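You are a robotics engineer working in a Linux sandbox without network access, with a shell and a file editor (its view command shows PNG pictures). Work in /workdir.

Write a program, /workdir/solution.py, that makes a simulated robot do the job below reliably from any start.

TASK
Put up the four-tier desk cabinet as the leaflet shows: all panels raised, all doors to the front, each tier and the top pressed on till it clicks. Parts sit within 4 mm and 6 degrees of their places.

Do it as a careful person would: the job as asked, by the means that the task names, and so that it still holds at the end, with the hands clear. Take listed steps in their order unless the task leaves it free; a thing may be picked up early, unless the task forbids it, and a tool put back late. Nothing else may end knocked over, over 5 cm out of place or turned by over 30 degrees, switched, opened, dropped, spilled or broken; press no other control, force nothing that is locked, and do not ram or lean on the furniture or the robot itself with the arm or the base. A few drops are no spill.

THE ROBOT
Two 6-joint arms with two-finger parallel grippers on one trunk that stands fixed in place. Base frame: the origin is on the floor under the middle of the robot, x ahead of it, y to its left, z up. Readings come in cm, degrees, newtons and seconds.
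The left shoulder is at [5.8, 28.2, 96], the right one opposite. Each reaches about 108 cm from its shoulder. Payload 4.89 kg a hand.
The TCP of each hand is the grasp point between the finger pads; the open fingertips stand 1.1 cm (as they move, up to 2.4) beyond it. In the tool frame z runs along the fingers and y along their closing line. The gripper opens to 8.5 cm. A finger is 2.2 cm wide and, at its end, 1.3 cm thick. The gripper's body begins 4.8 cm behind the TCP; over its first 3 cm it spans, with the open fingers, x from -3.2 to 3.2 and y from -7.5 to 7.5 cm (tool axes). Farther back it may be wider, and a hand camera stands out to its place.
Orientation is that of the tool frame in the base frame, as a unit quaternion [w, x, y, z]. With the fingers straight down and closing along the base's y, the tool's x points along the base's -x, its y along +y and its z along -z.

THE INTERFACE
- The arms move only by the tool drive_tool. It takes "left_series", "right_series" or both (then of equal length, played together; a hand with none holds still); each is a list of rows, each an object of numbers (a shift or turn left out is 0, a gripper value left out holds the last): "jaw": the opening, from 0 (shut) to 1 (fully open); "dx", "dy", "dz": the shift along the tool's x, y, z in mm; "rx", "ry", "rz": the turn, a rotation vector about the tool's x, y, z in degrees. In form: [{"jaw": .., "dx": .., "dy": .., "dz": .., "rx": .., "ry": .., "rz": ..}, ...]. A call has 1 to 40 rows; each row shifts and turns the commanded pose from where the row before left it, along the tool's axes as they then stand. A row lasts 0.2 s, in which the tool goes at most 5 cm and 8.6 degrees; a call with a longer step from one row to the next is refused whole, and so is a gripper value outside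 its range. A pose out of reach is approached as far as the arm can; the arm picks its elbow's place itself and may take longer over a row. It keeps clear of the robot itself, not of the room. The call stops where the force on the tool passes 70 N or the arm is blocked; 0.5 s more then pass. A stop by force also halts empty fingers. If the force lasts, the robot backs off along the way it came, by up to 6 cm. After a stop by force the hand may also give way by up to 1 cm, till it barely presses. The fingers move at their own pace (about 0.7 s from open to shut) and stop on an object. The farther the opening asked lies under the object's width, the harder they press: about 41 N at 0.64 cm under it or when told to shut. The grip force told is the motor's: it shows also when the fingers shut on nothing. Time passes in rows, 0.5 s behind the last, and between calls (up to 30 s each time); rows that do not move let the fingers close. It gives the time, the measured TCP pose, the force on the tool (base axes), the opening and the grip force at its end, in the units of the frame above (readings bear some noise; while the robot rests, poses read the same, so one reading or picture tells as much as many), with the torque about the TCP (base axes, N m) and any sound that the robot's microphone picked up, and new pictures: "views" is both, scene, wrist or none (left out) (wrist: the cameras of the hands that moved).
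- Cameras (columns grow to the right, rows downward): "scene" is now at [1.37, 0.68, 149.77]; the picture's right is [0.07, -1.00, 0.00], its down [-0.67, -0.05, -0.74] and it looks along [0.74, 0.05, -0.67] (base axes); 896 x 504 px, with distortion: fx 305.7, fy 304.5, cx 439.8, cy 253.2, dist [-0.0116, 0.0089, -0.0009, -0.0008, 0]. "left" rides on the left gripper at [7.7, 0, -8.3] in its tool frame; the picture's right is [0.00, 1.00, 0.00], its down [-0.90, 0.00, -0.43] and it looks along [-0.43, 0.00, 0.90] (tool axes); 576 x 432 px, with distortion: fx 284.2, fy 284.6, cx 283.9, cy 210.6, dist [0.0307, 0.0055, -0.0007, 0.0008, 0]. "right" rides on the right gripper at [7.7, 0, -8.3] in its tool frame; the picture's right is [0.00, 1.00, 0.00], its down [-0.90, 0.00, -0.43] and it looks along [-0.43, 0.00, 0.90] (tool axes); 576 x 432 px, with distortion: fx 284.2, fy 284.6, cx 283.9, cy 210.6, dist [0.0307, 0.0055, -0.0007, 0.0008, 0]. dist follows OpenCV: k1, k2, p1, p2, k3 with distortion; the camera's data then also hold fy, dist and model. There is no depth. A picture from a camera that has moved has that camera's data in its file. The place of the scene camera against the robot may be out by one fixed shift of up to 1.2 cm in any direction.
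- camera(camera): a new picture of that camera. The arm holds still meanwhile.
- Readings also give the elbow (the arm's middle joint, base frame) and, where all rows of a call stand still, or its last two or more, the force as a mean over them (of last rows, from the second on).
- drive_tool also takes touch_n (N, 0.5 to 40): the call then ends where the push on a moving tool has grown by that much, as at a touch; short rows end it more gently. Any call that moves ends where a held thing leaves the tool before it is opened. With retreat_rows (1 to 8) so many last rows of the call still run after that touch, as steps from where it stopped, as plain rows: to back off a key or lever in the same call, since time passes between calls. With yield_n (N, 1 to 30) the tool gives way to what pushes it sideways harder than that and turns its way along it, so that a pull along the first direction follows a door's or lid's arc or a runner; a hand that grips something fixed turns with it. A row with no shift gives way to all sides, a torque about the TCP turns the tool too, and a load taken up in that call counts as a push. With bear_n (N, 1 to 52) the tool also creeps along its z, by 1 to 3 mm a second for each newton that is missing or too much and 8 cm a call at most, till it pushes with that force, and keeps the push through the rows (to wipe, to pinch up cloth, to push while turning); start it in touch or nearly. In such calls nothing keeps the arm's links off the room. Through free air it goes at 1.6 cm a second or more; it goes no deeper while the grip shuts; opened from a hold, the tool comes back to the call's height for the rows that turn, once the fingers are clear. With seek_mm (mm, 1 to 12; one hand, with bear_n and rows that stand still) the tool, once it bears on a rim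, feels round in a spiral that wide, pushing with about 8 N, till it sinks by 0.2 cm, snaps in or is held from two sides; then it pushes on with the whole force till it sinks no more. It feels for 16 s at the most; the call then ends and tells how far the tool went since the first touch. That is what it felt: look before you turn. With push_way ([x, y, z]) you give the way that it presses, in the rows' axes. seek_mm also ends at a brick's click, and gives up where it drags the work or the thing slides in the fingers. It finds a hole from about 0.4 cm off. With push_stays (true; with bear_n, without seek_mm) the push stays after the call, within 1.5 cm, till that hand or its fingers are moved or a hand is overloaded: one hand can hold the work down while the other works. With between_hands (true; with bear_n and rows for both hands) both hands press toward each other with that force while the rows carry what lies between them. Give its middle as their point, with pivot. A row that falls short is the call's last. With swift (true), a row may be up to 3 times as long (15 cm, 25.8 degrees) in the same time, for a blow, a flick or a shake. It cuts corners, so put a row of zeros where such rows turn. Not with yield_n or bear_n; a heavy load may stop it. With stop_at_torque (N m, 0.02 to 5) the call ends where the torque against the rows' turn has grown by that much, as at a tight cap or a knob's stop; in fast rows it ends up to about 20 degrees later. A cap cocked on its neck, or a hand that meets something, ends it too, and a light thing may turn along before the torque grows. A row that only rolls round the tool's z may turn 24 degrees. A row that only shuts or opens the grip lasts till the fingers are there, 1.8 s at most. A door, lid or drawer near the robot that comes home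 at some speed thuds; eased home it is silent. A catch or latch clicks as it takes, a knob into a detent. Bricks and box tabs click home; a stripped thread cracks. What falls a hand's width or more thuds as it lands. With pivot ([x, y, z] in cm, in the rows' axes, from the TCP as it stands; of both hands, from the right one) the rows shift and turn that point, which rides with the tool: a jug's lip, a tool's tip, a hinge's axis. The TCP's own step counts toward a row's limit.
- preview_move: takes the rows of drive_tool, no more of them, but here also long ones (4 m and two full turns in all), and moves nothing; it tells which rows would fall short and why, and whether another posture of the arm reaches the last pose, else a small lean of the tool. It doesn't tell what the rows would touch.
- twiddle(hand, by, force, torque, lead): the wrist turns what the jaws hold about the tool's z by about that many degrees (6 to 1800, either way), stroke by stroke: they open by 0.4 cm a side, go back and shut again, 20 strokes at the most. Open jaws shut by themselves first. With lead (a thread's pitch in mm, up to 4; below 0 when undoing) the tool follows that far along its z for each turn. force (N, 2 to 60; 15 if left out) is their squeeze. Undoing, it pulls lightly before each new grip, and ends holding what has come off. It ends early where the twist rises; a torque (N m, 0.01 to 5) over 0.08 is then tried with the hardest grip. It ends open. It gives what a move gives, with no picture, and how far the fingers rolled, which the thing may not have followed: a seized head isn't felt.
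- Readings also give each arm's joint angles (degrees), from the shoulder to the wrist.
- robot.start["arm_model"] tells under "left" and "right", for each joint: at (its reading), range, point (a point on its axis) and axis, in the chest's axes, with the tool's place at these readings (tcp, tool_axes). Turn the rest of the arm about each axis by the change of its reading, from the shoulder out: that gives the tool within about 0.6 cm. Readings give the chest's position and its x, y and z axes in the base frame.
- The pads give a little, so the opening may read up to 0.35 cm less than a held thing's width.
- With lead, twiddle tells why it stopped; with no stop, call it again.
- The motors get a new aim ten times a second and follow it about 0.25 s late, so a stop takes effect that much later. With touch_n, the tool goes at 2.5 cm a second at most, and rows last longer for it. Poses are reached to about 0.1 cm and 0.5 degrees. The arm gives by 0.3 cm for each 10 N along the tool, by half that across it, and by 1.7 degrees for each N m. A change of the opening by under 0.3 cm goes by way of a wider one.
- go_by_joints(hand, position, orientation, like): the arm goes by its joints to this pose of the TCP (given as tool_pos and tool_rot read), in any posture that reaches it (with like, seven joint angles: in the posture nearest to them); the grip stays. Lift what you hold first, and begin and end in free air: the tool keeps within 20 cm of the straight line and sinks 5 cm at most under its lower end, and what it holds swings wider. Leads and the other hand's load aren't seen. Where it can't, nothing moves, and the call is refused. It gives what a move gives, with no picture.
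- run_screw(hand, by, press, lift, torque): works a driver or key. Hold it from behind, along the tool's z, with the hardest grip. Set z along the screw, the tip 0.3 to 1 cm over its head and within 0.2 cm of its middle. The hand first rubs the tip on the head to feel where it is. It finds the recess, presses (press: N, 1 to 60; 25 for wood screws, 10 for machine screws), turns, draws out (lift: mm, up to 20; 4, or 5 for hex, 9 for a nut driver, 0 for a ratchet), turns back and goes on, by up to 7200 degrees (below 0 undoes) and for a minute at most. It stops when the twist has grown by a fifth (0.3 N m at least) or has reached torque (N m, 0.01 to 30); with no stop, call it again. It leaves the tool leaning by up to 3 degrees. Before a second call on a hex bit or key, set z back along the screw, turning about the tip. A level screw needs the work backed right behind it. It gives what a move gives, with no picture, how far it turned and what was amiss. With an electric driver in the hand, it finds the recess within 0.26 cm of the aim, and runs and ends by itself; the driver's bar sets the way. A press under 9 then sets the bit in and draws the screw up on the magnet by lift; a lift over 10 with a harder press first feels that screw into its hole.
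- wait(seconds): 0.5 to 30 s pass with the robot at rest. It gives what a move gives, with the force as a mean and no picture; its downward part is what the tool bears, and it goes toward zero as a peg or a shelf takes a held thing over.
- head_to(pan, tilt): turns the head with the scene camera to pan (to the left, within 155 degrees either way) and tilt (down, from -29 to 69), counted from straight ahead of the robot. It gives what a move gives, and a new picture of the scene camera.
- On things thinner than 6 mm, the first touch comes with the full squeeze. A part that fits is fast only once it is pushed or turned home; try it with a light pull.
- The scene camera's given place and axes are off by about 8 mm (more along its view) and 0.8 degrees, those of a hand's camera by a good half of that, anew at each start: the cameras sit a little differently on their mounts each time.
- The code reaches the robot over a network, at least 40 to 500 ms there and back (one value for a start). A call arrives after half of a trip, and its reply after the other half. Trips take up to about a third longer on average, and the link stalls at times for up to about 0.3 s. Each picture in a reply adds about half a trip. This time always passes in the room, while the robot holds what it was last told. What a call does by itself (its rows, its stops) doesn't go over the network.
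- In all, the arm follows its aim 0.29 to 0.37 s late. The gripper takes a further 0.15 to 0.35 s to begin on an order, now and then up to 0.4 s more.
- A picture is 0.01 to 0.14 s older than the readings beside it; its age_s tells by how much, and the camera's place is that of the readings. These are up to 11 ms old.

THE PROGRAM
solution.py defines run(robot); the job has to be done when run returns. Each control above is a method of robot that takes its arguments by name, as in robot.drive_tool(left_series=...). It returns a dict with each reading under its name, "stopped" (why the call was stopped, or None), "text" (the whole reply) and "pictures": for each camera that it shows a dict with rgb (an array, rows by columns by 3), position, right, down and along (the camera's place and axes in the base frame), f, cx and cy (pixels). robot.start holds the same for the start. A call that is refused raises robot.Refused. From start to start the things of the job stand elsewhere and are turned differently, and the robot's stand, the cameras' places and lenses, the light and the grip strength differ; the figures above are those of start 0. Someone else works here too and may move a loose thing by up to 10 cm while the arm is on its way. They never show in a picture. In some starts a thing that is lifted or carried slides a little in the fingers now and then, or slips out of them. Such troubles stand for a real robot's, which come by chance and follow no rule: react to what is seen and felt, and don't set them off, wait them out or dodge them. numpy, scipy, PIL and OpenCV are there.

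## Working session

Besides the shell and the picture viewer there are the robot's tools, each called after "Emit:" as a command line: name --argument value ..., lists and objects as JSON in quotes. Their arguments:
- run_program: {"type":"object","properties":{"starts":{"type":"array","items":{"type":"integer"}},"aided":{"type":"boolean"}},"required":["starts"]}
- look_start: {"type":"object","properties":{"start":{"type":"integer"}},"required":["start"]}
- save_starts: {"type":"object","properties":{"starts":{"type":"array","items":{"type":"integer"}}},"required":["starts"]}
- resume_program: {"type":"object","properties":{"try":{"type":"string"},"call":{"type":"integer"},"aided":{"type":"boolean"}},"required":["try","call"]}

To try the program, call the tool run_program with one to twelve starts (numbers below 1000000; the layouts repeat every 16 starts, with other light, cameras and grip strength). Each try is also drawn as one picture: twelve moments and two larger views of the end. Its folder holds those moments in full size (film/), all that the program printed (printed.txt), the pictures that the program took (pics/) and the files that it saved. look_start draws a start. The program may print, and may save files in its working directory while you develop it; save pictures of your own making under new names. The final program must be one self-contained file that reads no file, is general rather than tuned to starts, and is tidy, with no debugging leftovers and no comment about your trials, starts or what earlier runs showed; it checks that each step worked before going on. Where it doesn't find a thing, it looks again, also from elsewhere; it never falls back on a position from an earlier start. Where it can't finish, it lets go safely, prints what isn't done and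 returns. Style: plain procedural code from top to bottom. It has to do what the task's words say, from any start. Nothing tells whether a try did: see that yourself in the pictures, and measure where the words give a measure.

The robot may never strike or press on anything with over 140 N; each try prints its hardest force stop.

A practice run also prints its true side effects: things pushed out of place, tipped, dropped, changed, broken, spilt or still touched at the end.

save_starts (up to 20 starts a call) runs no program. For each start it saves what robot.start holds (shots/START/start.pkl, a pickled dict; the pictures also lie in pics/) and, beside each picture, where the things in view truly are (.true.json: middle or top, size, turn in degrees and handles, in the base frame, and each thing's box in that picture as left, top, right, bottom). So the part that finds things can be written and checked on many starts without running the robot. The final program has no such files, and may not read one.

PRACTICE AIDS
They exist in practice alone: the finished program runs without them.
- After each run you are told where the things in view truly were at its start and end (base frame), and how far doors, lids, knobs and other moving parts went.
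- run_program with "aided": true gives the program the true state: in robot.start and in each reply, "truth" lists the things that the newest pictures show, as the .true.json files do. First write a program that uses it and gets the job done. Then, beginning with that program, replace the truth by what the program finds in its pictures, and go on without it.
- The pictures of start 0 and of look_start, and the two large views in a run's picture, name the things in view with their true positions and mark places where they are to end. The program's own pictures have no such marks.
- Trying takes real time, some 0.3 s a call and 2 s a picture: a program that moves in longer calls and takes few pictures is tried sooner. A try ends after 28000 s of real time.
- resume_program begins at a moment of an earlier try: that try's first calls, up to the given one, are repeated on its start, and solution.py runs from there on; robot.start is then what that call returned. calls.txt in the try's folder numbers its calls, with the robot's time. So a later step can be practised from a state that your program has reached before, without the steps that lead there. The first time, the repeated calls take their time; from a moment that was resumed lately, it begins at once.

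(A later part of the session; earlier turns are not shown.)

```bash
cd /workdir; sed -n 1,420p solution.py
```

```text
"""Puts up the four-tier desk cabinet with the two arms and their hand cameras.

Lengths are in cm and angles in degrees. A frame is a pair (origin, axes). A part's frame
lies in the middle of its underside, with u to its back, v to its left and w up.
"""
from itertools import product

import cv2
import numpy as np
from scipy.spatial.transform import Rotation

SQUARE = np.eye(3)
AHEAD, LEFTWARD, UP = SQUARE
BASE = np.zeros(3), SQUARE
FINGERS_DOWN = np.diag([-1.0, 1.0, -1.0])
SIDE = {'left': 1, 'right': -1}
OTHER = {'left': 'right', 'right': 'left'}
OPEN = 8.5
CAMERA_ON_TOOL = np.array([7.7, 0.0, -8.3])
DESK_HEIGHT = 74.0  # first guess only: the desk is felt for

TIERS = ('white', 'blue', 'green', 'pink')
PARTS = TIERS + ('top',)
HALF = np.array([7.8, 10.0])
PITCH = 7.6
FLOOR, FRONT_RIM, RIM, WALL_TOP = 1.0, 1.3, 2.4, 8.1
TOP_RIM = 1.2
HANDLE = np.array([0.7, 4.0, 2.55])
# A panel's tab: distance from the hinge, width along the hinge, thickness, height over the panel.
# Its crests and its foot are the lines that show when it stands: how far outside the hinge,
# how high, and whether their outer (1) or inner (-1) side stands out.
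SIDE_PANEL = dict(length=6.4, half=7.4, tab=(4.45, 2.8, 0.5, 1.5), crests=[(0.1, 7.9, -1), (-0.25, 7.5, 1)],
                  foot=[(-0.2, 1.7, 1)])
PANELS = {
    'left': dict(SIDE_PANEL, hinge=(0, 9.45, 1.7), inward=(0, -1, 0)),
    'right': dict(SIDE_PANEL, hinge=(0, -9.45, 1.7), inward=(0, 1, 0)),
    'back': dict(hinge=(7.3, 0, 1.2), inward=(-1, 0, 0), length=6.9, half=9.1, tab=(4.6, 2.4, 0.5, 1.5),
                 crests=[(-0.1, 8.1, -1), (-0.25, 7.9, 1)], foot=[(-0.35, 1.3, 1)]),
    'front': dict(hinge=(-7.3, 0, 1.2), inward=(1, 0, 0), length=6.9, half=9.1, tab=(4.25, 1.6, 1.4, 1.5),
                  crests=[(-0.25, 8.1, -1)], foot=[]),
}
TAB_REACH = 1.3  # how far the tabs of raised panels stand out from the outline
CLEARANCE = 4.0  # how high over its seat a part is carried
# How freely a fit may shift and turn a part that lies level at a known height, and one that lies loose on the stack.
LEVEL, LOOSE = (2, 2, 0, 0, 0, 10), (2, 2, 1, 2, 2, 10)
# Weights of red, green and blue that make each kind of surface stand out from the grey desk.
TINTS = {'white': (0.3, 0.4, 0.3), 'blue': (-1.0, 0.0, 1.0), 'green': (-0.7, 1.4, -0.7), 'pink': (1.2, -1.2, 0.0)}

# Distances and spins of the camera from which a part is looked for.
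FAR_VIEWS = (44, 0), (44, -35), (44, 35), (55, 0)
ALL_VIEWS = (27, 0), *FAR_VIEWS, (27, -25), (27, 25)

state = {}


class Unfinished(Exception):
    """A step could not be done."""


# ---------------------------------------------------------------- geometry

def turn(axis, angle):
    return Rotation.from_rotvec(np.asarray(axis, float) * angle, degrees=True).as_matrix()


def yaw_of(axes):
    return np.degrees(np.arctan2(axes[1, 0], axes[0, 0]))


def level(x, y, z, yaw):
    return np.array([x, y, z], float), turn(UP, yaw)


def shifted(frame, change):
    """The frame after a shift and a turn, both given in its own axes."""
    origin, axes = frame
    return origin + axes @ change[:3], axes @ Rotation.from_rotvec(change[3:], degrees=True).as_matrix()


def grid(*ranges):
    """Every combination of the values, one to a row."""
    return np.stack(np.meshgrid(*ranges), -1).reshape(-1, len(ranges))


def distance_to(spots, frames):
    """How far the spots lie outside the nearest of the parts at these frames."""
    outside = [np.abs((spots[..., :2] - origin[:2]) @ axes[:2, :2]) - HALF for origin, axes in frames]
    return np.max(outside, -1).min(0)


def fingertip(opening):
    """How far the fingertips stand beyond the TCP."""
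    return np.sqrt(5.7 ** 2 - max(opening / 2 - 0.6, 0) ** 2) - 3.3


def panel_axes(panel, angle):
    """Hinge point, and the ways along the panel, out of its face and along its hinge."""
    inward = np.array(PANELS[panel]['inward'], float)
    pivot = np.cross(inward, UP)
    swing = turn(pivot, angle)
    return np.array(PANELS[panel]['hinge'], float), swing @ inward, swing @ UP, pivot


# ---------------------------------------------------------------- pictures

def make_view(hand, picture, tool, opening):
    rgb = picture['rgb'].astype(np.float32)
    view = dict(picture, hand=hand, tool=tool, opening=opening)
    view['layers'] = {tint: rgb @ np.float32(weights) for tint, weights in TINTS.items()}
    view['glow'] = cv2.GaussianBlur(view['layers']['white'], (0, 0), 4) + 10
    return view


def camera_frame(view, mount=None):
    given = np.array(view['position'], float), np.array([view['right'], view['down'], view['along']], float).T
    return shifted(given, state['mount'][view['hand']] if mount is None else mount)


def project(view, points, mount=None):
    origin, axes = camera_frame(view, mount)
    local = (points - origin) @ axes
    depth = np.maximum(local[..., 2], 0.1)
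    x, y = np.clip(local[..., 0] / depth, -1.6, 1.6), np.clip(local[..., 1] / depth, -1.6, 1.6)
    k1, k2, p1, p2, k3 = view['dist']
    r2 = x * x + y * y
    gain = 1 + r2 * (k1 + r2 * (k2 + r2 * k3))
    column = view['f'] * (x * gain + 2 * p1 * x * y + p2 * (r2 + 2 * x * x)) + view['cx']
    row = view['fy'] * (y * gain + p1 * (r2 + 2 * y * y) + 2 * p2 * x * y) + view['cy']
    return np.stack([column, row], -1)


def sample(image, pixels):
    pixels = pixels.astype(np.float32)
    return cv2.remap(image, pixels[..., 0], pixels[..., 1], cv2.INTER_LINEAR, borderMode=cv2.BORDER_REPLICATE)


def behind_box(eye, points, frame, low, high):
    """Which points the box hides from the eye."""
    start = (eye - frame[0]) @ frame[1]
    ray = (points - eye) @ frame[1] + 1e-9
    a, b = (np.array(low) - start) / ray, (np.array(high) - start) / ray
    enter, leave = np.minimum(a, b).max(-1), np.maximum(a, b).min(-1)
    return (enter < leave) & (enter < 1) & (leave > 0)


def in_sight(view, points):
    """Which points lie in the picture and are not hidden by the hand's own fingers."""
    pixels = project(view, points)
    size = np.array(view['rgb'].shape[1::-1])
    seen = ((pixels > 5) & (pixels < size - 6)).all(-1)
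    eye = camera_frame(view)[0]
    gap, tip = view['opening'] / 2, fingertip(view['opening'])
    boxes = [((-3.3, -5, -12), (3.3, 5, -6))]
    for s in (1, -1):
        boxes.append(((-1.4, s * (gap - 0.25), -5), (1.4, s * (gap + 1.6), tip + 0.3)))
        boxes.append(((-1.9, s * max(gap - 1.5, 0), -5), (1.9, s * (gap + 3.4), tip - 3.6)))
    for low, high in boxes:
        seen &= ~behind_box(eye, points, view['tool'], low, high)
    return seen


# ---------------------------------------------------------------- the parts' edges

def face_edges(middle, first, second, tint):
    """The four edges of a rectangular face, given by its middle and two half sides."""
    return [(middle + s * a - b, middle + s * a + b, -s * a, tint)
            for a, b in ((first, second), (second, first)) for s in (1, -1)]


def wall_lines(panel, kind, tint):
    """The crests or the foot of a raised panel, as edges."""
    hinge, _, out, pivot = panel_axes(panel, 90)
    half = (PANELS[panel]['half'] - 0.5) * pivot
    middles = [(hinge * [1, 1, 0] + offset * out + height * UP, side) for offset, height, side in PANELS[panel][kind]]
    return [(middle - half, middle + half, side * out, tint) for middle, side in middles]


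def panel_edges(name, panel, raised):
    """The edges that tell whether one panel of a tier is folded or raised."""
    hinge, along, out, pivot = panel_axes(panel, 90 if raised else 0)
    distance, width, thickness, height = PANELS[panel]['tab']
    if raised:
        middle, depth = hinge + (distance + thickness / 2 - 0.08) * along + (height / 2 + 0.07) * out, 0.63 * out
    else:
        middle, depth = hinge + distance * along + height * out, thickness / 2 * along
    edges = wall_lines(panel, 'crests', name if panel == 'front' else 'white') if raised else []
    if panel == 'front':
        for s in (1, -1):
            edges += face_edges(middle + s * 0.5 * pivot, 0.25 * pivot, depth, 'white')[:3]
    elif panel != 'back' or not raised:
        edges += face_edges(middle, depth, width / 2 * pivot, 'white')
    return edges


def part_edges(view, name, frame, raised):
    """Edges of a part as (end, end, way into the face that stands out, tint); raised tells how its panels are."""
    outline = face_edges(np.zeros(3), HALF[0] * AHEAD, HALF[1] * LEFTWARD, 'white')
    eye = (camera_frame(view)[0] - frame[0]) @ frame[1]
    if name == 'top':
        # A rim whose outer face shows is left out: in bright light it cannot be told from that face's foot.
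        rims = [(a + TOP_RIM * UP, b + TOP_RIM * UP, inward, tint) for a, b, inward, tint in outline
                if (a - eye) @ inward < 0.15 * eye[2] * np.linalg.norm(inward)]
        return rims + face_edges(HANDLE[2] * UP, HANDLE[0] * AHEAD, HANDLE[1] * LEFTWARD, 'white')
    edges = []
    for panel, (a, b, inward, _) in zip(('back', 'front', 'left', 'right'), outline):
        facing = (eye - a) @ inward < 0
        rim = (FRONT_RIM if panel == 'front' else RIM) * UP
        if facing and name != 'white':
            edges.append((a, b, UP, name))
        elif facing or panel != 'back' or raised[panel] is False:
            edges.append((a + rim, b + rim, inward, name))
    for panel, up in raised.items():
        if up is not None:
            edges += panel_edges(name, panel, up)
        if up:
            edges += wall_lines(panel, 'foot', 'white')
    return edges


def edge_points(edges):
    """Points along the edges, with each one's way along its edge, way inward, tint and edge number."""
    rows = []
    for number, (a, b, inward, tint) in enumerate(edges):
        length = np.linalg.norm(b - a)
        margin = min(0.5, (0.25 + 0.03 * length) / length)
        for share in np.linspace(margin, 1 - margin, max(1, int(2 * length))):
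            rows.append((a + share * (b - a), (b - a) / length, inward / np.linalg.norm(inward), tint, number))
    return [np.array(column) for column in zip(*rows)]


def find_edges(view, frame, edges, reach):
    """Looks across each visible edge point, up to reach pixels, for the step that it should make."""
    local, along, inward, tints, numbers = edge_points(edges)
    points = frame[0] + local @ frame[1].T
    pixels = project(view, points)
    tangent = project(view, points + 0.05 * along @ frame[1].T) - pixels
    tangent /= np.linalg.norm(tangent, axis=1, keepdims=True) + 1e-9
    normal = tangent[:, ::-1] * [1, -1]
    normal *= np.sign(((project(view, points + 0.05 * inward @ frame[1].T) - pixels) * normal).sum(1))[:, None]
    steps = np.arange(-reach - 1.5, reach + 1.6, 0.5)
    cuts = pixels[:, None] + steps[:, None] * normal[:, None]
    profile = np.zeros(cuts.shape[:2])
    for tint in set(tints):
        own = tints == tint
        profile[own] = sum(sample(view['layers'][tint], cuts[own] + k * tangent[own, None]) for k in (-1.2, 0, 1.2)) / 3
    profile /= sample(view['glow'], pixels[:, None])
    slope = (profile[:, 4:] + profile[:, 3:-1] - profile[:, 1:-3] - profile[:, :-4]) / 3
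    left, middle, right = slope[:, :-2], slope[:, 1:-1], slope[:, 2:]
    offsets = steps[3:-3]
    merit = np.where((middle >= left) & (middle > right), middle, 0) * np.exp(-0.5 * (offsets / reach) ** 2)
    best = np.arange(len(points)), merit.argmax(1)
    skew = (right - left)[best] / np.maximum((2 * middle - left - right)[best], 1e-9)
    offset = offsets[best[1]] + 0.25 * np.clip(skew, -1, 1)
    strength = np.where(merit[best] > 0, middle[best], 0)
    seen = in_sight(view, points)
    found = dict(local=local, pixel=pixels + offset[:, None] * normal, normal=normal, offset=offset, number=numbers,
                 weight=np.clip((strength - 0.01) / 0.04, 0, 1))
    return {key: value[seen] for key, value in found.items()}


def edges_at(view, name, frame, raised, reach):
    return find_edges(view, frame, part_edges(view, name, frame, raised), reach)


def misfit(view, frame, found, mount=None):
    """Weighted distance in pixels between the model's edge points and the steps found."""
    pixels = project(view, frame[0] + found['local'] @ frame[1].T, mount)
    return ((pixels - found['pixel']) * found['normal']).sum(1) * found['weight']


def support(found):
    """Share of the visible edges that have their step where it belongs; long edges count a little more."""
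    if len(found['number']) < 6:
        return 0.0
    counts = np.bincount(found['number'])[found['number']]
    return np.average(found['weight'] * (np.abs(found['offset']) < 1.3), weights=counts ** -0.5)


def solve(residuals, x, scale, rounds):
    """Least squares in which residuals beyond scale count less, and x is drawn lightly to zero."""
    unit = np.eye(len(x))
    for _ in range(rounds):
        r = residuals(x)
        slopes = np.array([residuals(x + 1e-4 * e) - r for e in unit]) / 1e-4
        weighted = slopes / (1 + (r / scale) ** 2)
        x = x - np.linalg.solve(weighted @ slopes.T + unit, weighted @ r + x)
    return x


def fit_part(view, name, frame, raised, slack=LEVEL, reaches=(7, 4, 2, 2)):
    """Moves the frame till the part's edges lie on the picture's; slack tells how freely in each of its six ways."""
    slack = np.array(slack, float)
    change = np.zeros(6)
    for reach in reaches:
        now = shifted(frame, change * slack)
        found = edges_at(view, name, now, raised, reach)
        change = solve(lambda c: misfit(view, shifted(frame, c * slack), found), change, reach / 3, 2)
    now = shifted(frame, change * slack)
    found = edges_at(view, name, now, raised, 2)
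    return now, support(found) * min(1, len(found['number']) / 90)


def plane_slopes(view, tint, frame, height, span):
    """How steeply the tint grows along the frame's u and v, over a square at this height in it."""
    plane = frame[0] + np.stack(np.meshgrid(span, span, [height], indexing='ij'), -1)[:, :, 0] @ frame[1].T
    pixels = project(view, plane)
    gain = in_sight(view, plane) / sample(view['glow'], pixels)
    return [slope * gain for slope in np.gradient(cv2.GaussianBlur(sample(view['layers'][tint], pixels), (0, 0), 0.7))]


def likely_frames(view, name, frame, raised, radius, yaws):
    """The few frames, shifted within radius and turned by one of the yaws, at which the part's edges lie on steps."""
    steps = np.arange(-radius, radius + 0.1, 0.4)
    span = np.arange(-radius - 14, radius + 14.1, 0.2)
    slopes, scores = {}, np.zeros((len(yaws), len(steps), len(steps)), np.float32)
    for score, yaw in zip(scores, yaws):
        axes = turn(UP, yaw)
        for a, b, inward, tint in part_edges(view, name, (frame[0], frame[1] @ axes), raised):
            height, length = round(2 * a[2]) / 2, np.linalg.norm(b - a)
            if (height, tint) not in slopes:
                slopes[height, tint] = plane_slopes(view, tint, frame, height, span)
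            way = axes @ (-(a + b) if inward is UP else inward)
            way = np.float32(way[:2] / np.linalg.norm(way[:2]))
            rise = np.clip((way[0] * slopes[height, tint][0] + way[1] * slopes[height, tint][1]) / 0.05, 0, 1)
            rise = cv2.dilate(rise, np.ones((3, 3)))
            cells = np.round((np.linspace(a, b, 3 + int(length / 2))[1:-1] @ axes.T + 14)[:, :2] / 0.2).astype(int)
            score += sum(rise[i::2, j::2][:len(steps), :len(steps)] for i, j in cells) * np.sqrt(length) / len(cells)
    guesses = []
    for _ in range(3 + int(radius)):
        k, i, j = np.unravel_index(scores.argmax(), scores.shape)
        guesses.append(shifted(frame, np.array([steps[i], steps[j], 0, 0, 0, yaws[k]])))
        scores[:, max(i - 3, 0):i + 4, max(j - 3, 0):j + 4] = 0
    return guesses


def gap_between(middles, yaws, other):
    """Least gap between outlines at these middles and yaws, and another part's; below 0 they overlap."""
    c, s = np.cos(np.radians(yaws)), np.sin(np.radians(yaws))
    own = np.stack([np.stack([c, s], -1), np.stack([-s, c], -1)], -2)
    theirs = other[1][:2, :2].T
    apart = middles[..., :2] - other[0][:2]
    overlap = np.abs(own @ theirs.T)
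    along_own = np.abs((own * apart[..., None, :]).sum(-1)) - HALF - overlap @ HALF
    along_theirs = np.abs(apart @ theirs.T) - HALF - HALF @ overlap
    return np.maximum(along_own.max(-1), along_theirs.max(-1))


def best_of(fits):
    return max(fits, key=lambda fit: fit[1])


def search_part(view, name, frame, radius, yaws, slack=LEVEL, taken=()):
    """The best fit of a part near a frame, away from the frames that are taken; a doubtful panel is tried both ways."""
    believed = state['raised'][name]
    fits = []
    for doubt in (True, False) if None in believed.values() else (True,):
        raised = {panel: doubt if up is None else up for panel, up in believed.items()}
        fits.append(fit_part(view, name, frame, raised, slack))
        if best_of(fits)[1] < 0.8:
            guesses = [guess for guess in likely_frames(view, name, frame, raised, radius, yaws)
                       if all(gap_between(guess[0], yaw_of(guess[1]), other) > -3 for other in taken)]
            fits += [fit_part(view, name, guess, raised, slack, reaches)
                     for guess in guesses[:3] for reaches in ((7, 4, 2, 2), (4, 3, 2, 2))]
    return best_of(fits)


def desk_bounds(view, frames):
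    """The desk's front edge, and its side edge on the side of this view's hand."""
    s = SIDE[view['hand']]
    middles = np.array([frame[0] for frame in frames])
    xs = np.arange(middles[:, 0].min() - 32, middles[:, 0].max(), 0.5)
    ys = s * np.arange((s * middles[:, 1]).max() - 30, (s * middles[:, 1]).max() + 50, 0.5)
    ground = np.stack(np.meshgrid(xs, ys, [state['desk']], indexing='ij'), -1)[:, :, 0]
    colour = np.log(sample(cv2.GaussianBlur(view['rgb'].astype(np.float32), (0, 0), 1.2), project(view, ground)) + 8)
    shade = np.dstack([colour[..., 0] - colour[..., 2], colour[..., 1] - colour[..., 2], 0.12 * colour[..., 1]])
    distance = distance_to(ground, frames)
    usable = in_sight(view, ground) & (distance > 1.5)
    grey = np.median(shade[usable & (distance < 4)], 0)
    votes = np.clip((0.08 - np.linalg.norm(shade - grey, axis=-1)) / 0.04, -1, 1) * usable
    totals = votes[::-1].cumsum(0)[::-1].cumsum(1)
    i, j = np.unravel_index(totals.argmax(), totals.shape)
    return xs[i], ys[j]


def solve_mount(hand, sightings):
    """Finds how a camera really sits on its hand from sightings (view, part, its frame there) of resting parts."""
    names = sorted({name for _, name, _ in sightings})
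    first = {name: frame for _, name, frame in sightings}

    def frames(x):
        return {name: level(*(first[name][0][:2] + (dx, dy)), state['desk'], yaw_of(first[name][1]) + swing)
                for name, (dx, dy, swing) in zip(names, x[6:].reshape(-1, 3))}

    def residuals(x):
        now = frames(x)
        return np.hstack([misfit(view, now[name], edges, x[:6]) for (view, name, _), edges in zip(sightings, found)])

    x = np.append(state['mount'][hand], np.zeros(3 * len(names)))
    found = [edges_at(view, name, frame, state['raised'][name], 2) for view, name, frame in sightings]
    for scale in (4.0, 1.5, 0.7):
        x = solve(residuals, x, scale, 3)
    state['mount'][hand] = x[:6]
    state['frames'].update(frames(x))


def sightings_in(views, search):
    """The folded parts that show well in these views: searched for near their frames, or right at them."""
    sightings = []
    for view in views:
        for name, frame in state['frames'].items():
            if in_sight(view, frame[0]) and np.linalg.norm(frame[0] - camera_frame(view)[0]) < 62:
                if search:
                    fit, share = search_part(view, name, frame, 2.4, (-3, 0, 3), slack=(2, 2, 1, 1, 1, 10))
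                else:
                    fit, share = frame, support(edges_at(view, name, frame, state['raised'][name], 2))
                if share > 0.68:
                    sightings.append((view, name, fit))
    return sightings
```

Emit:
run_program --starts '[32,33,34,35,47,43]' --aided false

```text
start 32: the program ran to its end; ended at 921 s after 379 calls; force stops 0; side effects: none; picture: runs/029_start32/film.png
truly, at the start (base frame, cm): white desk tier middle [76.1, 1.2, 75.2], turned -81.0 degrees; blue desk tier middle [71.0, 25.8, 75.2], turned -88.0 degrees; green desk tier middle [73.4, -21.7, 75.2], turned -90.0 degrees; pink desk tier middle [95.2, 27.1, 75.2], turned -82.0 degrees; desk cabinet top middle [91.4, -23.5, 75.3], turned -90.0 degrees; blue desk tier right door middle [67.5, 21.6, 75.3], turned to -0.0 degrees (shut 0.0, open 95.0); blue desk tier door frame middle [66.9, 25.7, 75.2], turned to -0.0 degrees (shut 0.0, open 90.0); blue desk tier right side panel middle [71.3, 19.6, 75.8], turned to -0.0 degrees (shut 0.0, open 90.0); blue desk tier left door middle [67.2, 29.7, 75.3], turned to -0.0 degrees (shut 0.0, open 95.0); green desk tier door frame middle [69.2, -21.7, 75.2], turned to -0.0 degrees (shut 0.0, open 90.0); blue desk tier left side panel middle [70.8, 32.0, 75.8], turned to -0.0 degrees (shut 0.0, open 90.0); green desk tier left door middle [69.7, -17.7, 75.3], turned to -0.0 degrees (shut 0.0, open 95.0); green desk tier right door middle [69.6, -25.8, 75.3], turned to -0.0 degrees (shut 0.0, open 95.0); white desk tier left door middle [71.9, 4.6, 75.3], turned to -0.0 degrees (shut 0.0, open 95.0); blue desk tier back panel middle [74.9, 25.9, 75.2], turned to -0.0 degrees (shut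 0.0, open 90.0); white desk tier left side panel middle [75.2, 7.4, 75.8], turned to -0.0 degrees (shut 0.0, open 90.0)
truly, at the end (base frame, cm): white desk tier middle [73.6, 1.2, 75.2], turned -90.0 degrees; blue desk tier middle [73.6, 1.2, 82.8], turned -90.0 degrees; green desk tier middle [73.6, 1.2, 90.4], turned -90.0 degrees; pink desk tier middle [73.6, 1.2, 98.0], turned -90.0 degrees; pink desk tier left side panel middle [73.5, 10.7, 101.7], turned to 90.0 degrees (shut 0.0, open 90.0); pink desk tier left door middle [66.2, 5.2, 101.5], turned to 0.0 degrees (shut 0.0, open 95.0); green desk tier left side panel middle [73.5, 10.7, 94.1], turned to 90.0 degrees (shut 0.0, open 90.0); pink desk tier right side panel middle [73.6, -8.2, 101.7], turned to 90.0 degrees (shut 0.0, open 90.0)
truly, parts that move: blue desk tier right door turns from 0 (shut) to 95 (open) degrees: -0 at the start, -0 to -0 on the way, 0 at the end; blue desk tier door frame turns from 0 (shut) to 90 (open) degrees: -0 at the start, -0 to 90 on the way, 90 at the end; blue desk tier right side panel turns from 0 (shut) to 90 (open) degrees: -0 at the start, -0 to 90 on the way, 90 at the end; blue desk tier left door turns from 0 (shut) to 95 (open) degrees: -0 at the start, -0 to -0 on the way, 0 at the end; green desk tier door frame turns from 0 (shut) to 90 (open) degrees: -0 at the start, -0 to 90 on the way, 90 at the end; blue desk tier left side panel turns from 0 (shut) to 90 (open) degrees: -0 at the start, -0 to 90 on the way, 90 at the end; green desk tier left door turns from 0 (shut) to 95 (open) degrees: -0 at the start, -0 to -0 on the way, 0 at the end; green desk tier right door turns from 0 (shut) to 95 (open) degrees: -0 at the start, -0 to -0 on the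 way, 0 at the end
The cabinet is up.

start 33: the program ran to its end; ended at 881 s after 384 calls; force stops 0; side effects: none; picture: runs/029_start33/film.png
truly, at the start (base frame, cm): white desk tier middle [80.3, 2.2, 75.2], turned -90.0 degrees; blue desk tier middle [75.9, 24.0, 75.2], turned -91.0 degrees; green desk tier middle [76.3, -21.0, 75.2], turned -93.0 degrees; pink desk tier middle [96.7, 24.9, 75.2], turned -91.0 degrees; desk cabinet top middle [94.4, -25.9, 75.3], turned -88.0 degrees; blue desk tier right door middle [72.1, 20.0, 75.3], turned to -0.0 degrees (shut 0.0, open 95.0); blue desk tier door frame middle [71.7, 24.0, 75.2], turned to -0.0 degrees (shut 0.0, open 90.0); blue desk tier left door middle [72.2, 28.1, 75.3], turned to -0.0 degrees (shut 0.0, open 95.0); blue desk tier right side panel middle [75.7, 17.7, 75.8], turned to -0.0 degrees (shut 0.0, open 90.0); blue desk tier left side panel middle [76.0, 30.2, 75.8], turned to -0.0 degrees (shut 0.0, open 90.0); blue desk tier back panel middle [79.7, 23.9, 75.2], turned to -0.0 degrees (shut 0.0, open 90.0); white desk tier left door middle [76.6, 6.3, 75.3], turned to -0.0 degrees (shut 0.0, open 95.0); white desk tier left side panel middle [80.3, 8.5, 75.8], turned to -0.0 degrees (shut 0.0, open 90.0); white desk tier door frame middle [76.2, 2.3, 75.2], turned to -0.0 degrees (shut 0.0, open 90.0); green desk tier right door middle [72.4, -24.8, 75.3], turned to -0.0 degrees (shut 0.0, open 95.0); green desk tier door frame middle [72.2, -20.7, 75.2], turned to -0.0 degrees (shut 0.0, open 90.0)
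truly, at the end (base frame, cm): white desk tier middle [78.3, 2.1, 75.2], turned -90.0 degrees; blue desk tier middle [78.3, 2.1, 82.8], turned -90.0 degrees; green desk tier middle [78.3, 2.1, 90.4], turned -90.0 degrees; pink desk tier middle [78.3, 2.1, 98.0], turned -89.0 degrees; desk cabinet top middle [78.3, 2.1, 105.7], turned -89.0 degrees; pink desk tier left side panel middle [78.2, 11.6, 101.7], turned to 90.0 degrees (shut 0.0, open 90.0)
truly, parts that move: blue desk tier right door turns from 0 (shut) to 95 (open) degrees: -0 at the start, -0 to -0 on the way, 0 at the end; blue desk tier door frame turns from 0 (shut) to 90 (open) degrees: -0 at the start, -0 to 90 on the way, 90 at the end; blue desk tier left door turns from 0 (shut) to 95 (open) degrees: -0 at the start, -0 to -0 on the way, 0 at the end; blue desk tier right side panel turns from 0 (shut) to 90 (open) degrees: -0 at the start, -0 to 90 on the way, 90 at the end; blue desk tier left side panel turns from 0 (shut) to 90 (open) degrees: -0 at the start, -0 to 90 on the way, 90 at the end; blue desk tier back panel turns from 0 (shut) to 90 (open) degrees: -0 at the start, -0 to 90 on the way, 90 at the end; white desk tier left door turns from 0 (shut) to 95 (open) degrees: -0 at the start, -0 to -0 on the way, 0 at the end; white desk tier left side panel turns from 0 (shut) to 90 (open) degrees: -0 at the start, -0 to 90 on the way, 90 at the end
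The cabinet is up.

start 34: the program ran to its end; ended at 828 s after 373 calls; force stops 0; side effects: none; picture: runs/029_start34/film.png
truly, at the start (base frame, cm): white desk tier middle [80.6, 3.8, 75.2], turned -94.0 degrees; blue desk tier middle [77.0, 28.5, 75.2], turned -98.0 degrees; green desk tier middle [77.8, -18.5, 75.2], turned -90.0 degrees; pink desk tier middle [100.5, 23.6, 75.2], turned -97.0 degrees; desk cabinet top middle [98.4, -21.1, 75.3], turned -7.0 degrees; blue desk tier door frame middle [72.9, 29.1, 75.2], turned to -0.0 degrees (shut 0.0, open 90.0); blue desk tier right door middle [72.7, 25.0, 75.3], turned to -0.0 degrees (shut 0.0, open 95.0); blue desk tier left door middle [73.9, 33.0, 75.3], turned to -0.0 degrees (shut 0.0, open 95.0); green desk tier door frame middle [73.7, -18.5, 75.2], turned to -0.0 degrees (shut 0.0, open 90.0); green desk tier right door middle [74.1, -22.5, 75.3], turned to -0.0 degrees (shut 0.0, open 95.0); green desk tier left door middle [74.1, -14.5, 75.3], turned to -0.0 degrees (shut 0.0, open 95.0); blue desk tier right side panel middle [76.1, 22.3, 75.8], turned to -0.0 degrees (shut 0.0, open 90.0); blue desk tier left side panel middle [77.9, 34.7, 75.8], turned to -0.0 degrees (shut 0.0, open 90.0); green desk tier right side panel middle [77.8, -24.7, 75.8], turned to -0.0 degrees (shut 0.0, open 90.0); green desk tier left side panel middle [77.8, -12.3, 75.8], turned to -0.0 degrees (shut 0.0, open 90.0); blue desk tier back panel middle [80.8, 27.9, 75.2], turned to -0.0 degrees (shut 0.0, open 90.0)
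truly, at the end (base frame, cm): white desk tier middle [77.8, 4.0, 75.2], turned -90.0 degrees; blue desk tier middle [77.8, 4.0, 82.8], turned -89.0 degrees; green desk tier middle [77.8, 4.0, 90.4], turned -90.0 degrees; pink desk tier middle [77.8, 4.0, 98.0], turned -90.0 degrees; desk cabinet top middle [77.8, 4.0, 105.7], turned 90.0 degrees; pink desk tier left side panel middle [77.7, 13.4, 101.7], turned to 90.0 degrees (shut 0.0, open 90.0); pink desk tier left door middle [70.5, 8.0, 101.5], turned to -0.0 degrees (shut 0.0, open 95.0); green desk tier left side panel middle [77.7, 13.4, 94.1], turned to 90.0 degrees (shut 0.0, open 90.0)
truly, parts that move: blue desk tier door frame turns from 0 (shut) to 90 (open) degrees: -0 at the start, -0 to 90 on the way, 90 at the end; blue desk tier right door turns from 0 (shut) to 95 (open) degrees: -0 at the start, -0 to -0 on the way, 0 at the end; blue desk tier left door turns from 0 (shut) to 95 (open) degrees: -0 at the start, -0 to -0 on the way, 0 at the end; green desk tier door frame turns from 0 (shut) to 90 (open) degrees: -0 at the start, -0 to 90 on the way, 90 at the end; green desk tier right door turns from 0 (shut) to 95 (open) degrees: -0 at the start, -0 to -0 on the way, 0 at the end; green desk tier left door turns from 0 (shut) to 95 (open) degrees: -0 at the start, -0 to -0 on the way, 0 at the end; blue desk tier right side panel turns from 0 (shut) to 90 (open) degrees: -0 at the start, -0 to 90 on the way, 90 at the end; blue desk tier left side panel turns from 0 (shut) to 90 (open) degrees: -0 at the start, -0 to 90 on the way, 90 at the end
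The cabinet is up.

start 35: the program ran to its end; ended at 872 s after 405 calls; force stops 0; side effects: none; picture: runs/029_start35/film.png
truly, at the start (base frame, cm): white desk tier middle [81.8, -4.5, 75.2], turned -90.0 degrees; blue desk tier middle [77.6, 17.4, 75.2], turned -90.0 degrees; green desk tier middle [77.7, -28.3, 75.2], turned -85.0 degrees; pink desk tier middle [96.0, 23.2, 75.2], turned -87.0 degrees; desk cabinet top middle [97.5, -32.1, 75.3], turned -100.0 degrees; blue desk tier left door middle [73.9, 21.4, 75.3], turned to -0.0 degrees (shut 0.0, open 95.0); blue desk tier left side panel middle [77.6, 23.6, 75.8], turned to -0.0 degrees (shut 0.0, open 90.0); blue desk tier door frame middle [73.5, 17.3, 75.2], turned to -0.0 degrees (shut 0.0, open 90.0); blue desk tier right door middle [74.0, 13.3, 75.3], turned to -0.0 degrees (shut 0.0, open 95.0); blue desk tier back panel middle [81.5, 17.4, 75.2], turned to -0.0 degrees (shut 0.0, open 90.0); blue desk tier right side panel middle [77.7, 11.1, 75.8], turned to -0.0 degrees (shut 0.0, open 90.0); pink desk tier left door middle [92.1, 27.0, 75.3], turned to -0.0 degrees (shut 0.0, open 95.0); pink desk tier door frame middle [91.9, 22.9, 75.2], turned to -0.0 degrees (shut 0.0, open 90.0); green desk tier door frame middle [73.6, -28.7, 75.2], turned to -0.0 degrees (shut 0.0, open 90.0); green desk tier right door middle [74.4, -32.7, 75.3], turned to -0.0 degrees (shut 0.0, open 95.0); green desk tier left door middle [73.7, -24.6, 75.3], turned to -0.0 degrees (shut 0.0, open 95.0)
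truly, at the end (base frame, cm): white desk tier middle [79.4, -4.6, 75.2], turned -90.0 degrees; blue desk tier middle [79.4, -4.6, 82.8], turned -90.0 degrees; green desk tier middle [79.4, -4.6, 90.4], turned -90.0 degrees; pink desk tier middle [79.4, -4.6, 98.0], turned -90.0 degrees; desk cabinet top middle [79.4, -4.6, 105.7], turned -90.0 degrees; pink desk tier right side panel middle [79.4, -14.1, 101.7], turned to 90.0 degrees (shut 0.0, open 90.0); pink desk tier right door middle [72.2, -8.7, 101.5], turned to 0.0 degrees (shut 0.0, open 95.0); green desk tier right side panel middle [79.4, -14.1, 94.1], turned to 90.0 degrees (shut 0.0, open 90.0)
truly, parts that move: blue desk tier left door turns from 0 (shut) to 95 (open) degrees: -0 at the start, -0 to -0 on the way, 0 at the end; blue desk tier left side panel turns from 0 (shut) to 90 (open) degrees: -0 at the start, -0 to 90 on the way, 90 at the end; blue desk tier door frame turns from 0 (shut) to 90 (open) degrees: -0 at the start, -0 to 90 on the way, 90 at the end; blue desk tier right door turns from 0 (shut) to 95 (open) degrees: -0 at the start, -0 to -0 on the way, 0 at the end; blue desk tier back panel turns from 0 (shut) to 90 (open) degrees: -0 at the start, -0 to 90 on the way, 90 at the end; blue desk tier right side panel turns from 0 (shut) to 90 (open) degrees: -0 at the start, -0 to 90 on the way, 90 at the end; pink desk tier left door turns from 0 (shut) to 95 (open) degrees: -0 at the start, -0 to -0 on the way, 0 at the end; pink desk tier door frame turns from 0 (shut) to 90 (open) degrees: -0 at the start, -0 to 90 on the way, 90 at the end
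The cabinet is up.

start 47: the program ran to its end; ended at 961 s after 414 calls; force stops 0; side effects: none; picture: runs/029_start47/film.png
truly, at the start (base frame, cm): white desk tier middle [77.1, -1.1, 75.2], turned -86.0 degrees; blue desk tier middle [73.1, 23.8, 75.2], turned -85.0 degrees; green desk tier middle [70.9, -24.9, 75.2], turned -89.0 degrees; pink desk tier middle [92.6, 25.4, 75.2], turned -88.0 degrees; desk cabinet top middle [91.0, -28.2, 75.3], turned -102.0 degrees; green desk tier right side panel middle [71.0, -31.1, 75.8], turned to -0.0 degrees (shut 0.0, open 90.0); green desk tier right door middle [67.3, -29.0, 75.3], turned to -0.0 degrees (shut 0.0, open 95.0); green desk tier door frame middle [66.8, -24.9, 75.2], turned to -0.0 degrees (shut 0.0, open 90.0); green desk tier back panel middle [74.8, -24.8, 75.2], turned to -0.0 degrees (shut 0.0, open 90.0); green desk tier left door middle [67.2, -20.9, 75.3], turned to -0.0 degrees (shut 0.0, open 95.0); green desk tier left side panel middle [70.8, -18.6, 75.8], turned to -0.0 degrees (shut 0.0, open 90.0); blue desk tier left side panel middle [72.6, 30.1, 75.8], turned to -0.0 degrees (shut 0.0, open 90.0); blue desk tier left door middle [69.1, 27.5, 75.3], turned to -0.0 degrees (shut 0.0, open 95.0); blue desk tier door frame middle [69.0, 23.5, 75.2], turned to -0.0 degrees (shut 0.0, open 90.0); blue desk tier back panel middle [76.9, 24.2, 75.2], turned to -0.0 degrees (shut 0.0, open 90.0); blue desk tier right door middle [69.8, 19.5, 75.3], turned to -0.0 degrees (shut 0.0, open 95.0)
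truly, at the end (base frame, cm): white desk tier middle [75.0, -1.0, 75.2], turned -90.0 degrees; blue desk tier middle [75.0, -1.0, 82.8], turned -90.0 degrees; green desk tier middle [75.0, -1.0, 90.4], turned -90.0 degrees; pink desk tier middle [75.0, -1.0, 98.0], turned -90.0 degrees; desk cabinet top middle [75.0, -1.0, 105.7], turned -90.0 degrees; pink desk tier right side panel middle [75.0, -10.5, 101.7], turned to 90.0 degrees (shut 0.0, open 90.0); pink desk tier right door middle [67.7, -5.1, 101.5], turned to 0.0 degrees (shut 0.0, open 95.0); pink desk tier left side panel middle [74.9, 8.4, 101.7], turned to 90.0 degrees (shut 0.0, open 90.0)
truly, parts that move: green desk tier right side panel turns from 0 (shut) to 90 (open) degrees: -0 at the start, -0 to 90 on the way, 90 at the end; green desk tier right door turns from 0 (shut) to 95 (open) degrees: -0 at the start, -0 to -0 on the way, 0 at the end; green desk tier door frame turns from 0 (shut) to 90 (open) degrees: -0 at the start, -0 to 90 on the way, 90 at the end; green desk tier back panel turns from 0 (shut) to 90 (open) degrees: -0 at the start, -0 to 90 on the way, 90 at the end; green desk tier left door turns from 0 (shut) to 95 (open) degrees: -0 at the start, -0 to -0 on the way, 0 at the end; green desk tier left side panel turns from 0 (shut) to 90 (open) degrees: -0 at the start, -0 to 90 on the way, 90 at the end; blue desk tier left side panel turns from 0 (shut) to 90 (open) degrees: -0 at the start, -0 to 90 on the way, 90 at the end; blue desk tier left door turns from 0 (shut) to 95 (open) degrees: -0 at the start, -0 to -0 on the way, 0 at the end
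The cabinet is up.

start 43: the program ran to its end; ended at 838 s after 384 calls; force stops 0; side effects: none; picture: runs/029_start43/film.png
truly, at the start (base frame, cm): white desk tier middle [78.5, -5.9, 75.2], turned -95.0 degrees; blue desk tier middle [72.2, 18.5, 75.2], turned -82.0 degrees; green desk tier middle [73.0, -29.8, 75.2], turned -85.0 degrees; pink desk tier middle [92.0, 19.3, 75.2], turned -91.0 degrees; desk cabinet top middle [91.4, -29.7, 75.3], turned -89.0 degrees; green desk tier left door middle [69.0, -26.1, 75.3], turned to -0.0 degrees (shut 0.0, open 95.0); green desk tier door frame middle [68.9, -30.1, 75.2], turned to -0.0 degrees (shut 0.0, open 90.0); green desk tier left side panel middle [72.5, -23.5, 75.8], turned to -0.0 degrees (shut 0.0, open 90.0); green desk tier right door middle [69.7, -34.1, 75.3], turned to -0.0 degrees (shut 0.0, open 95.0); blue desk tier left door middle [68.0, 22.0, 75.3], turned to -0.0 degrees (shut 0.0, open 95.0); blue desk tier door frame middle [68.2, 17.9, 75.2], turned to -0.0 degrees (shut 0.0, open 90.0); blue desk tier left side panel middle [71.4, 24.7, 75.8], turned to -0.0 degrees (shut 0.0, open 90.0); green desk tier right side panel middle [73.5, -36.0, 75.8], turned to -0.0 degrees (shut 0.0, open 90.0); blue desk tier right door middle [69.1, 14.0, 75.3], turned to -0.0 degrees (shut 0.0, open 95.0); green desk tier back panel middle [76.8, -29.5, 75.2], turned to -0.0 degrees (shut 0.0, open 90.0); blue desk tier right side panel middle [73.1, 12.3, 75.8], turned to -0.0 degrees (shut 0.0, open 90.0)
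truly, at the end (base frame, cm): white desk tier middle [76.5, -6.1, 75.2], turned -90.0 degrees; blue desk tier middle [76.5, -6.1, 82.8], turned -90.0 degrees; green desk tier middle [76.5, -6.1, 90.4], turned -89.0 degrees; pink desk tier middle [76.5, -6.1, 98.0], turned -89.0 degrees; desk cabinet top middle [76.5, -6.1, 105.7], turned -89.0 degrees; pink desk tier right side panel middle [76.7, -15.5, 101.7], turned to 90.0 degrees (shut 0.0, open 90.0); pink desk tier right door middle [69.3, -10.2, 101.5], turned to -0.0 degrees (shut 0.0, open 95.0); green desk tier right side panel middle [76.6, -15.5, 94.1], turned to 90.0 degrees (shut 0.0, open 90.0); green desk tier right door middle [69.3, -10.2, 93.9], turned to -0.0 degrees (shut 0.0, open 95.0); pink desk tier door frame middle [69.3, -6.2, 101.1], turned to 90.0 degrees (shut 0.0, open 90.0)
truly, parts that move: green desk tier left door turns from 0 (shut) to 95 (open) degrees: -0 at the start, -0 to -0 on the way, -0 at the end; green desk tier door frame turns from 0 (shut) to 90 (open) degrees: -0 at the start, -0 to 90 on the way, 90 at the end; green desk tier left side panel turns from 0 (shut) to 90 (open) degrees: -0 at the start, -0 to 90 on the way, 90 at the end; green desk tier right door turns from 0 (shut) to 95 (open) degrees: -0 at the start, -0 to -0 on the way, -0 at the end; blue desk tier left door turns from 0 (shut) to 95 (open) degrees: -0 at the start, -0 to -0 on the way, 0 at the end; blue desk tier door frame turns from 0 (shut) to 90 (open) degrees: -0 at the start, -0 to 90 on the way, 90 at the end; blue desk tier left side panel turns from 0 (shut) to 90 (open) degrees: -0 at the start, -0 to 90 on the way, 90 at the end; green desk tier right side panel turns from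 0 (shut) to 90 (open) degrees: -0 at the start, -0 to 90 on the way, 90 at the end
The cabinet is up.
```

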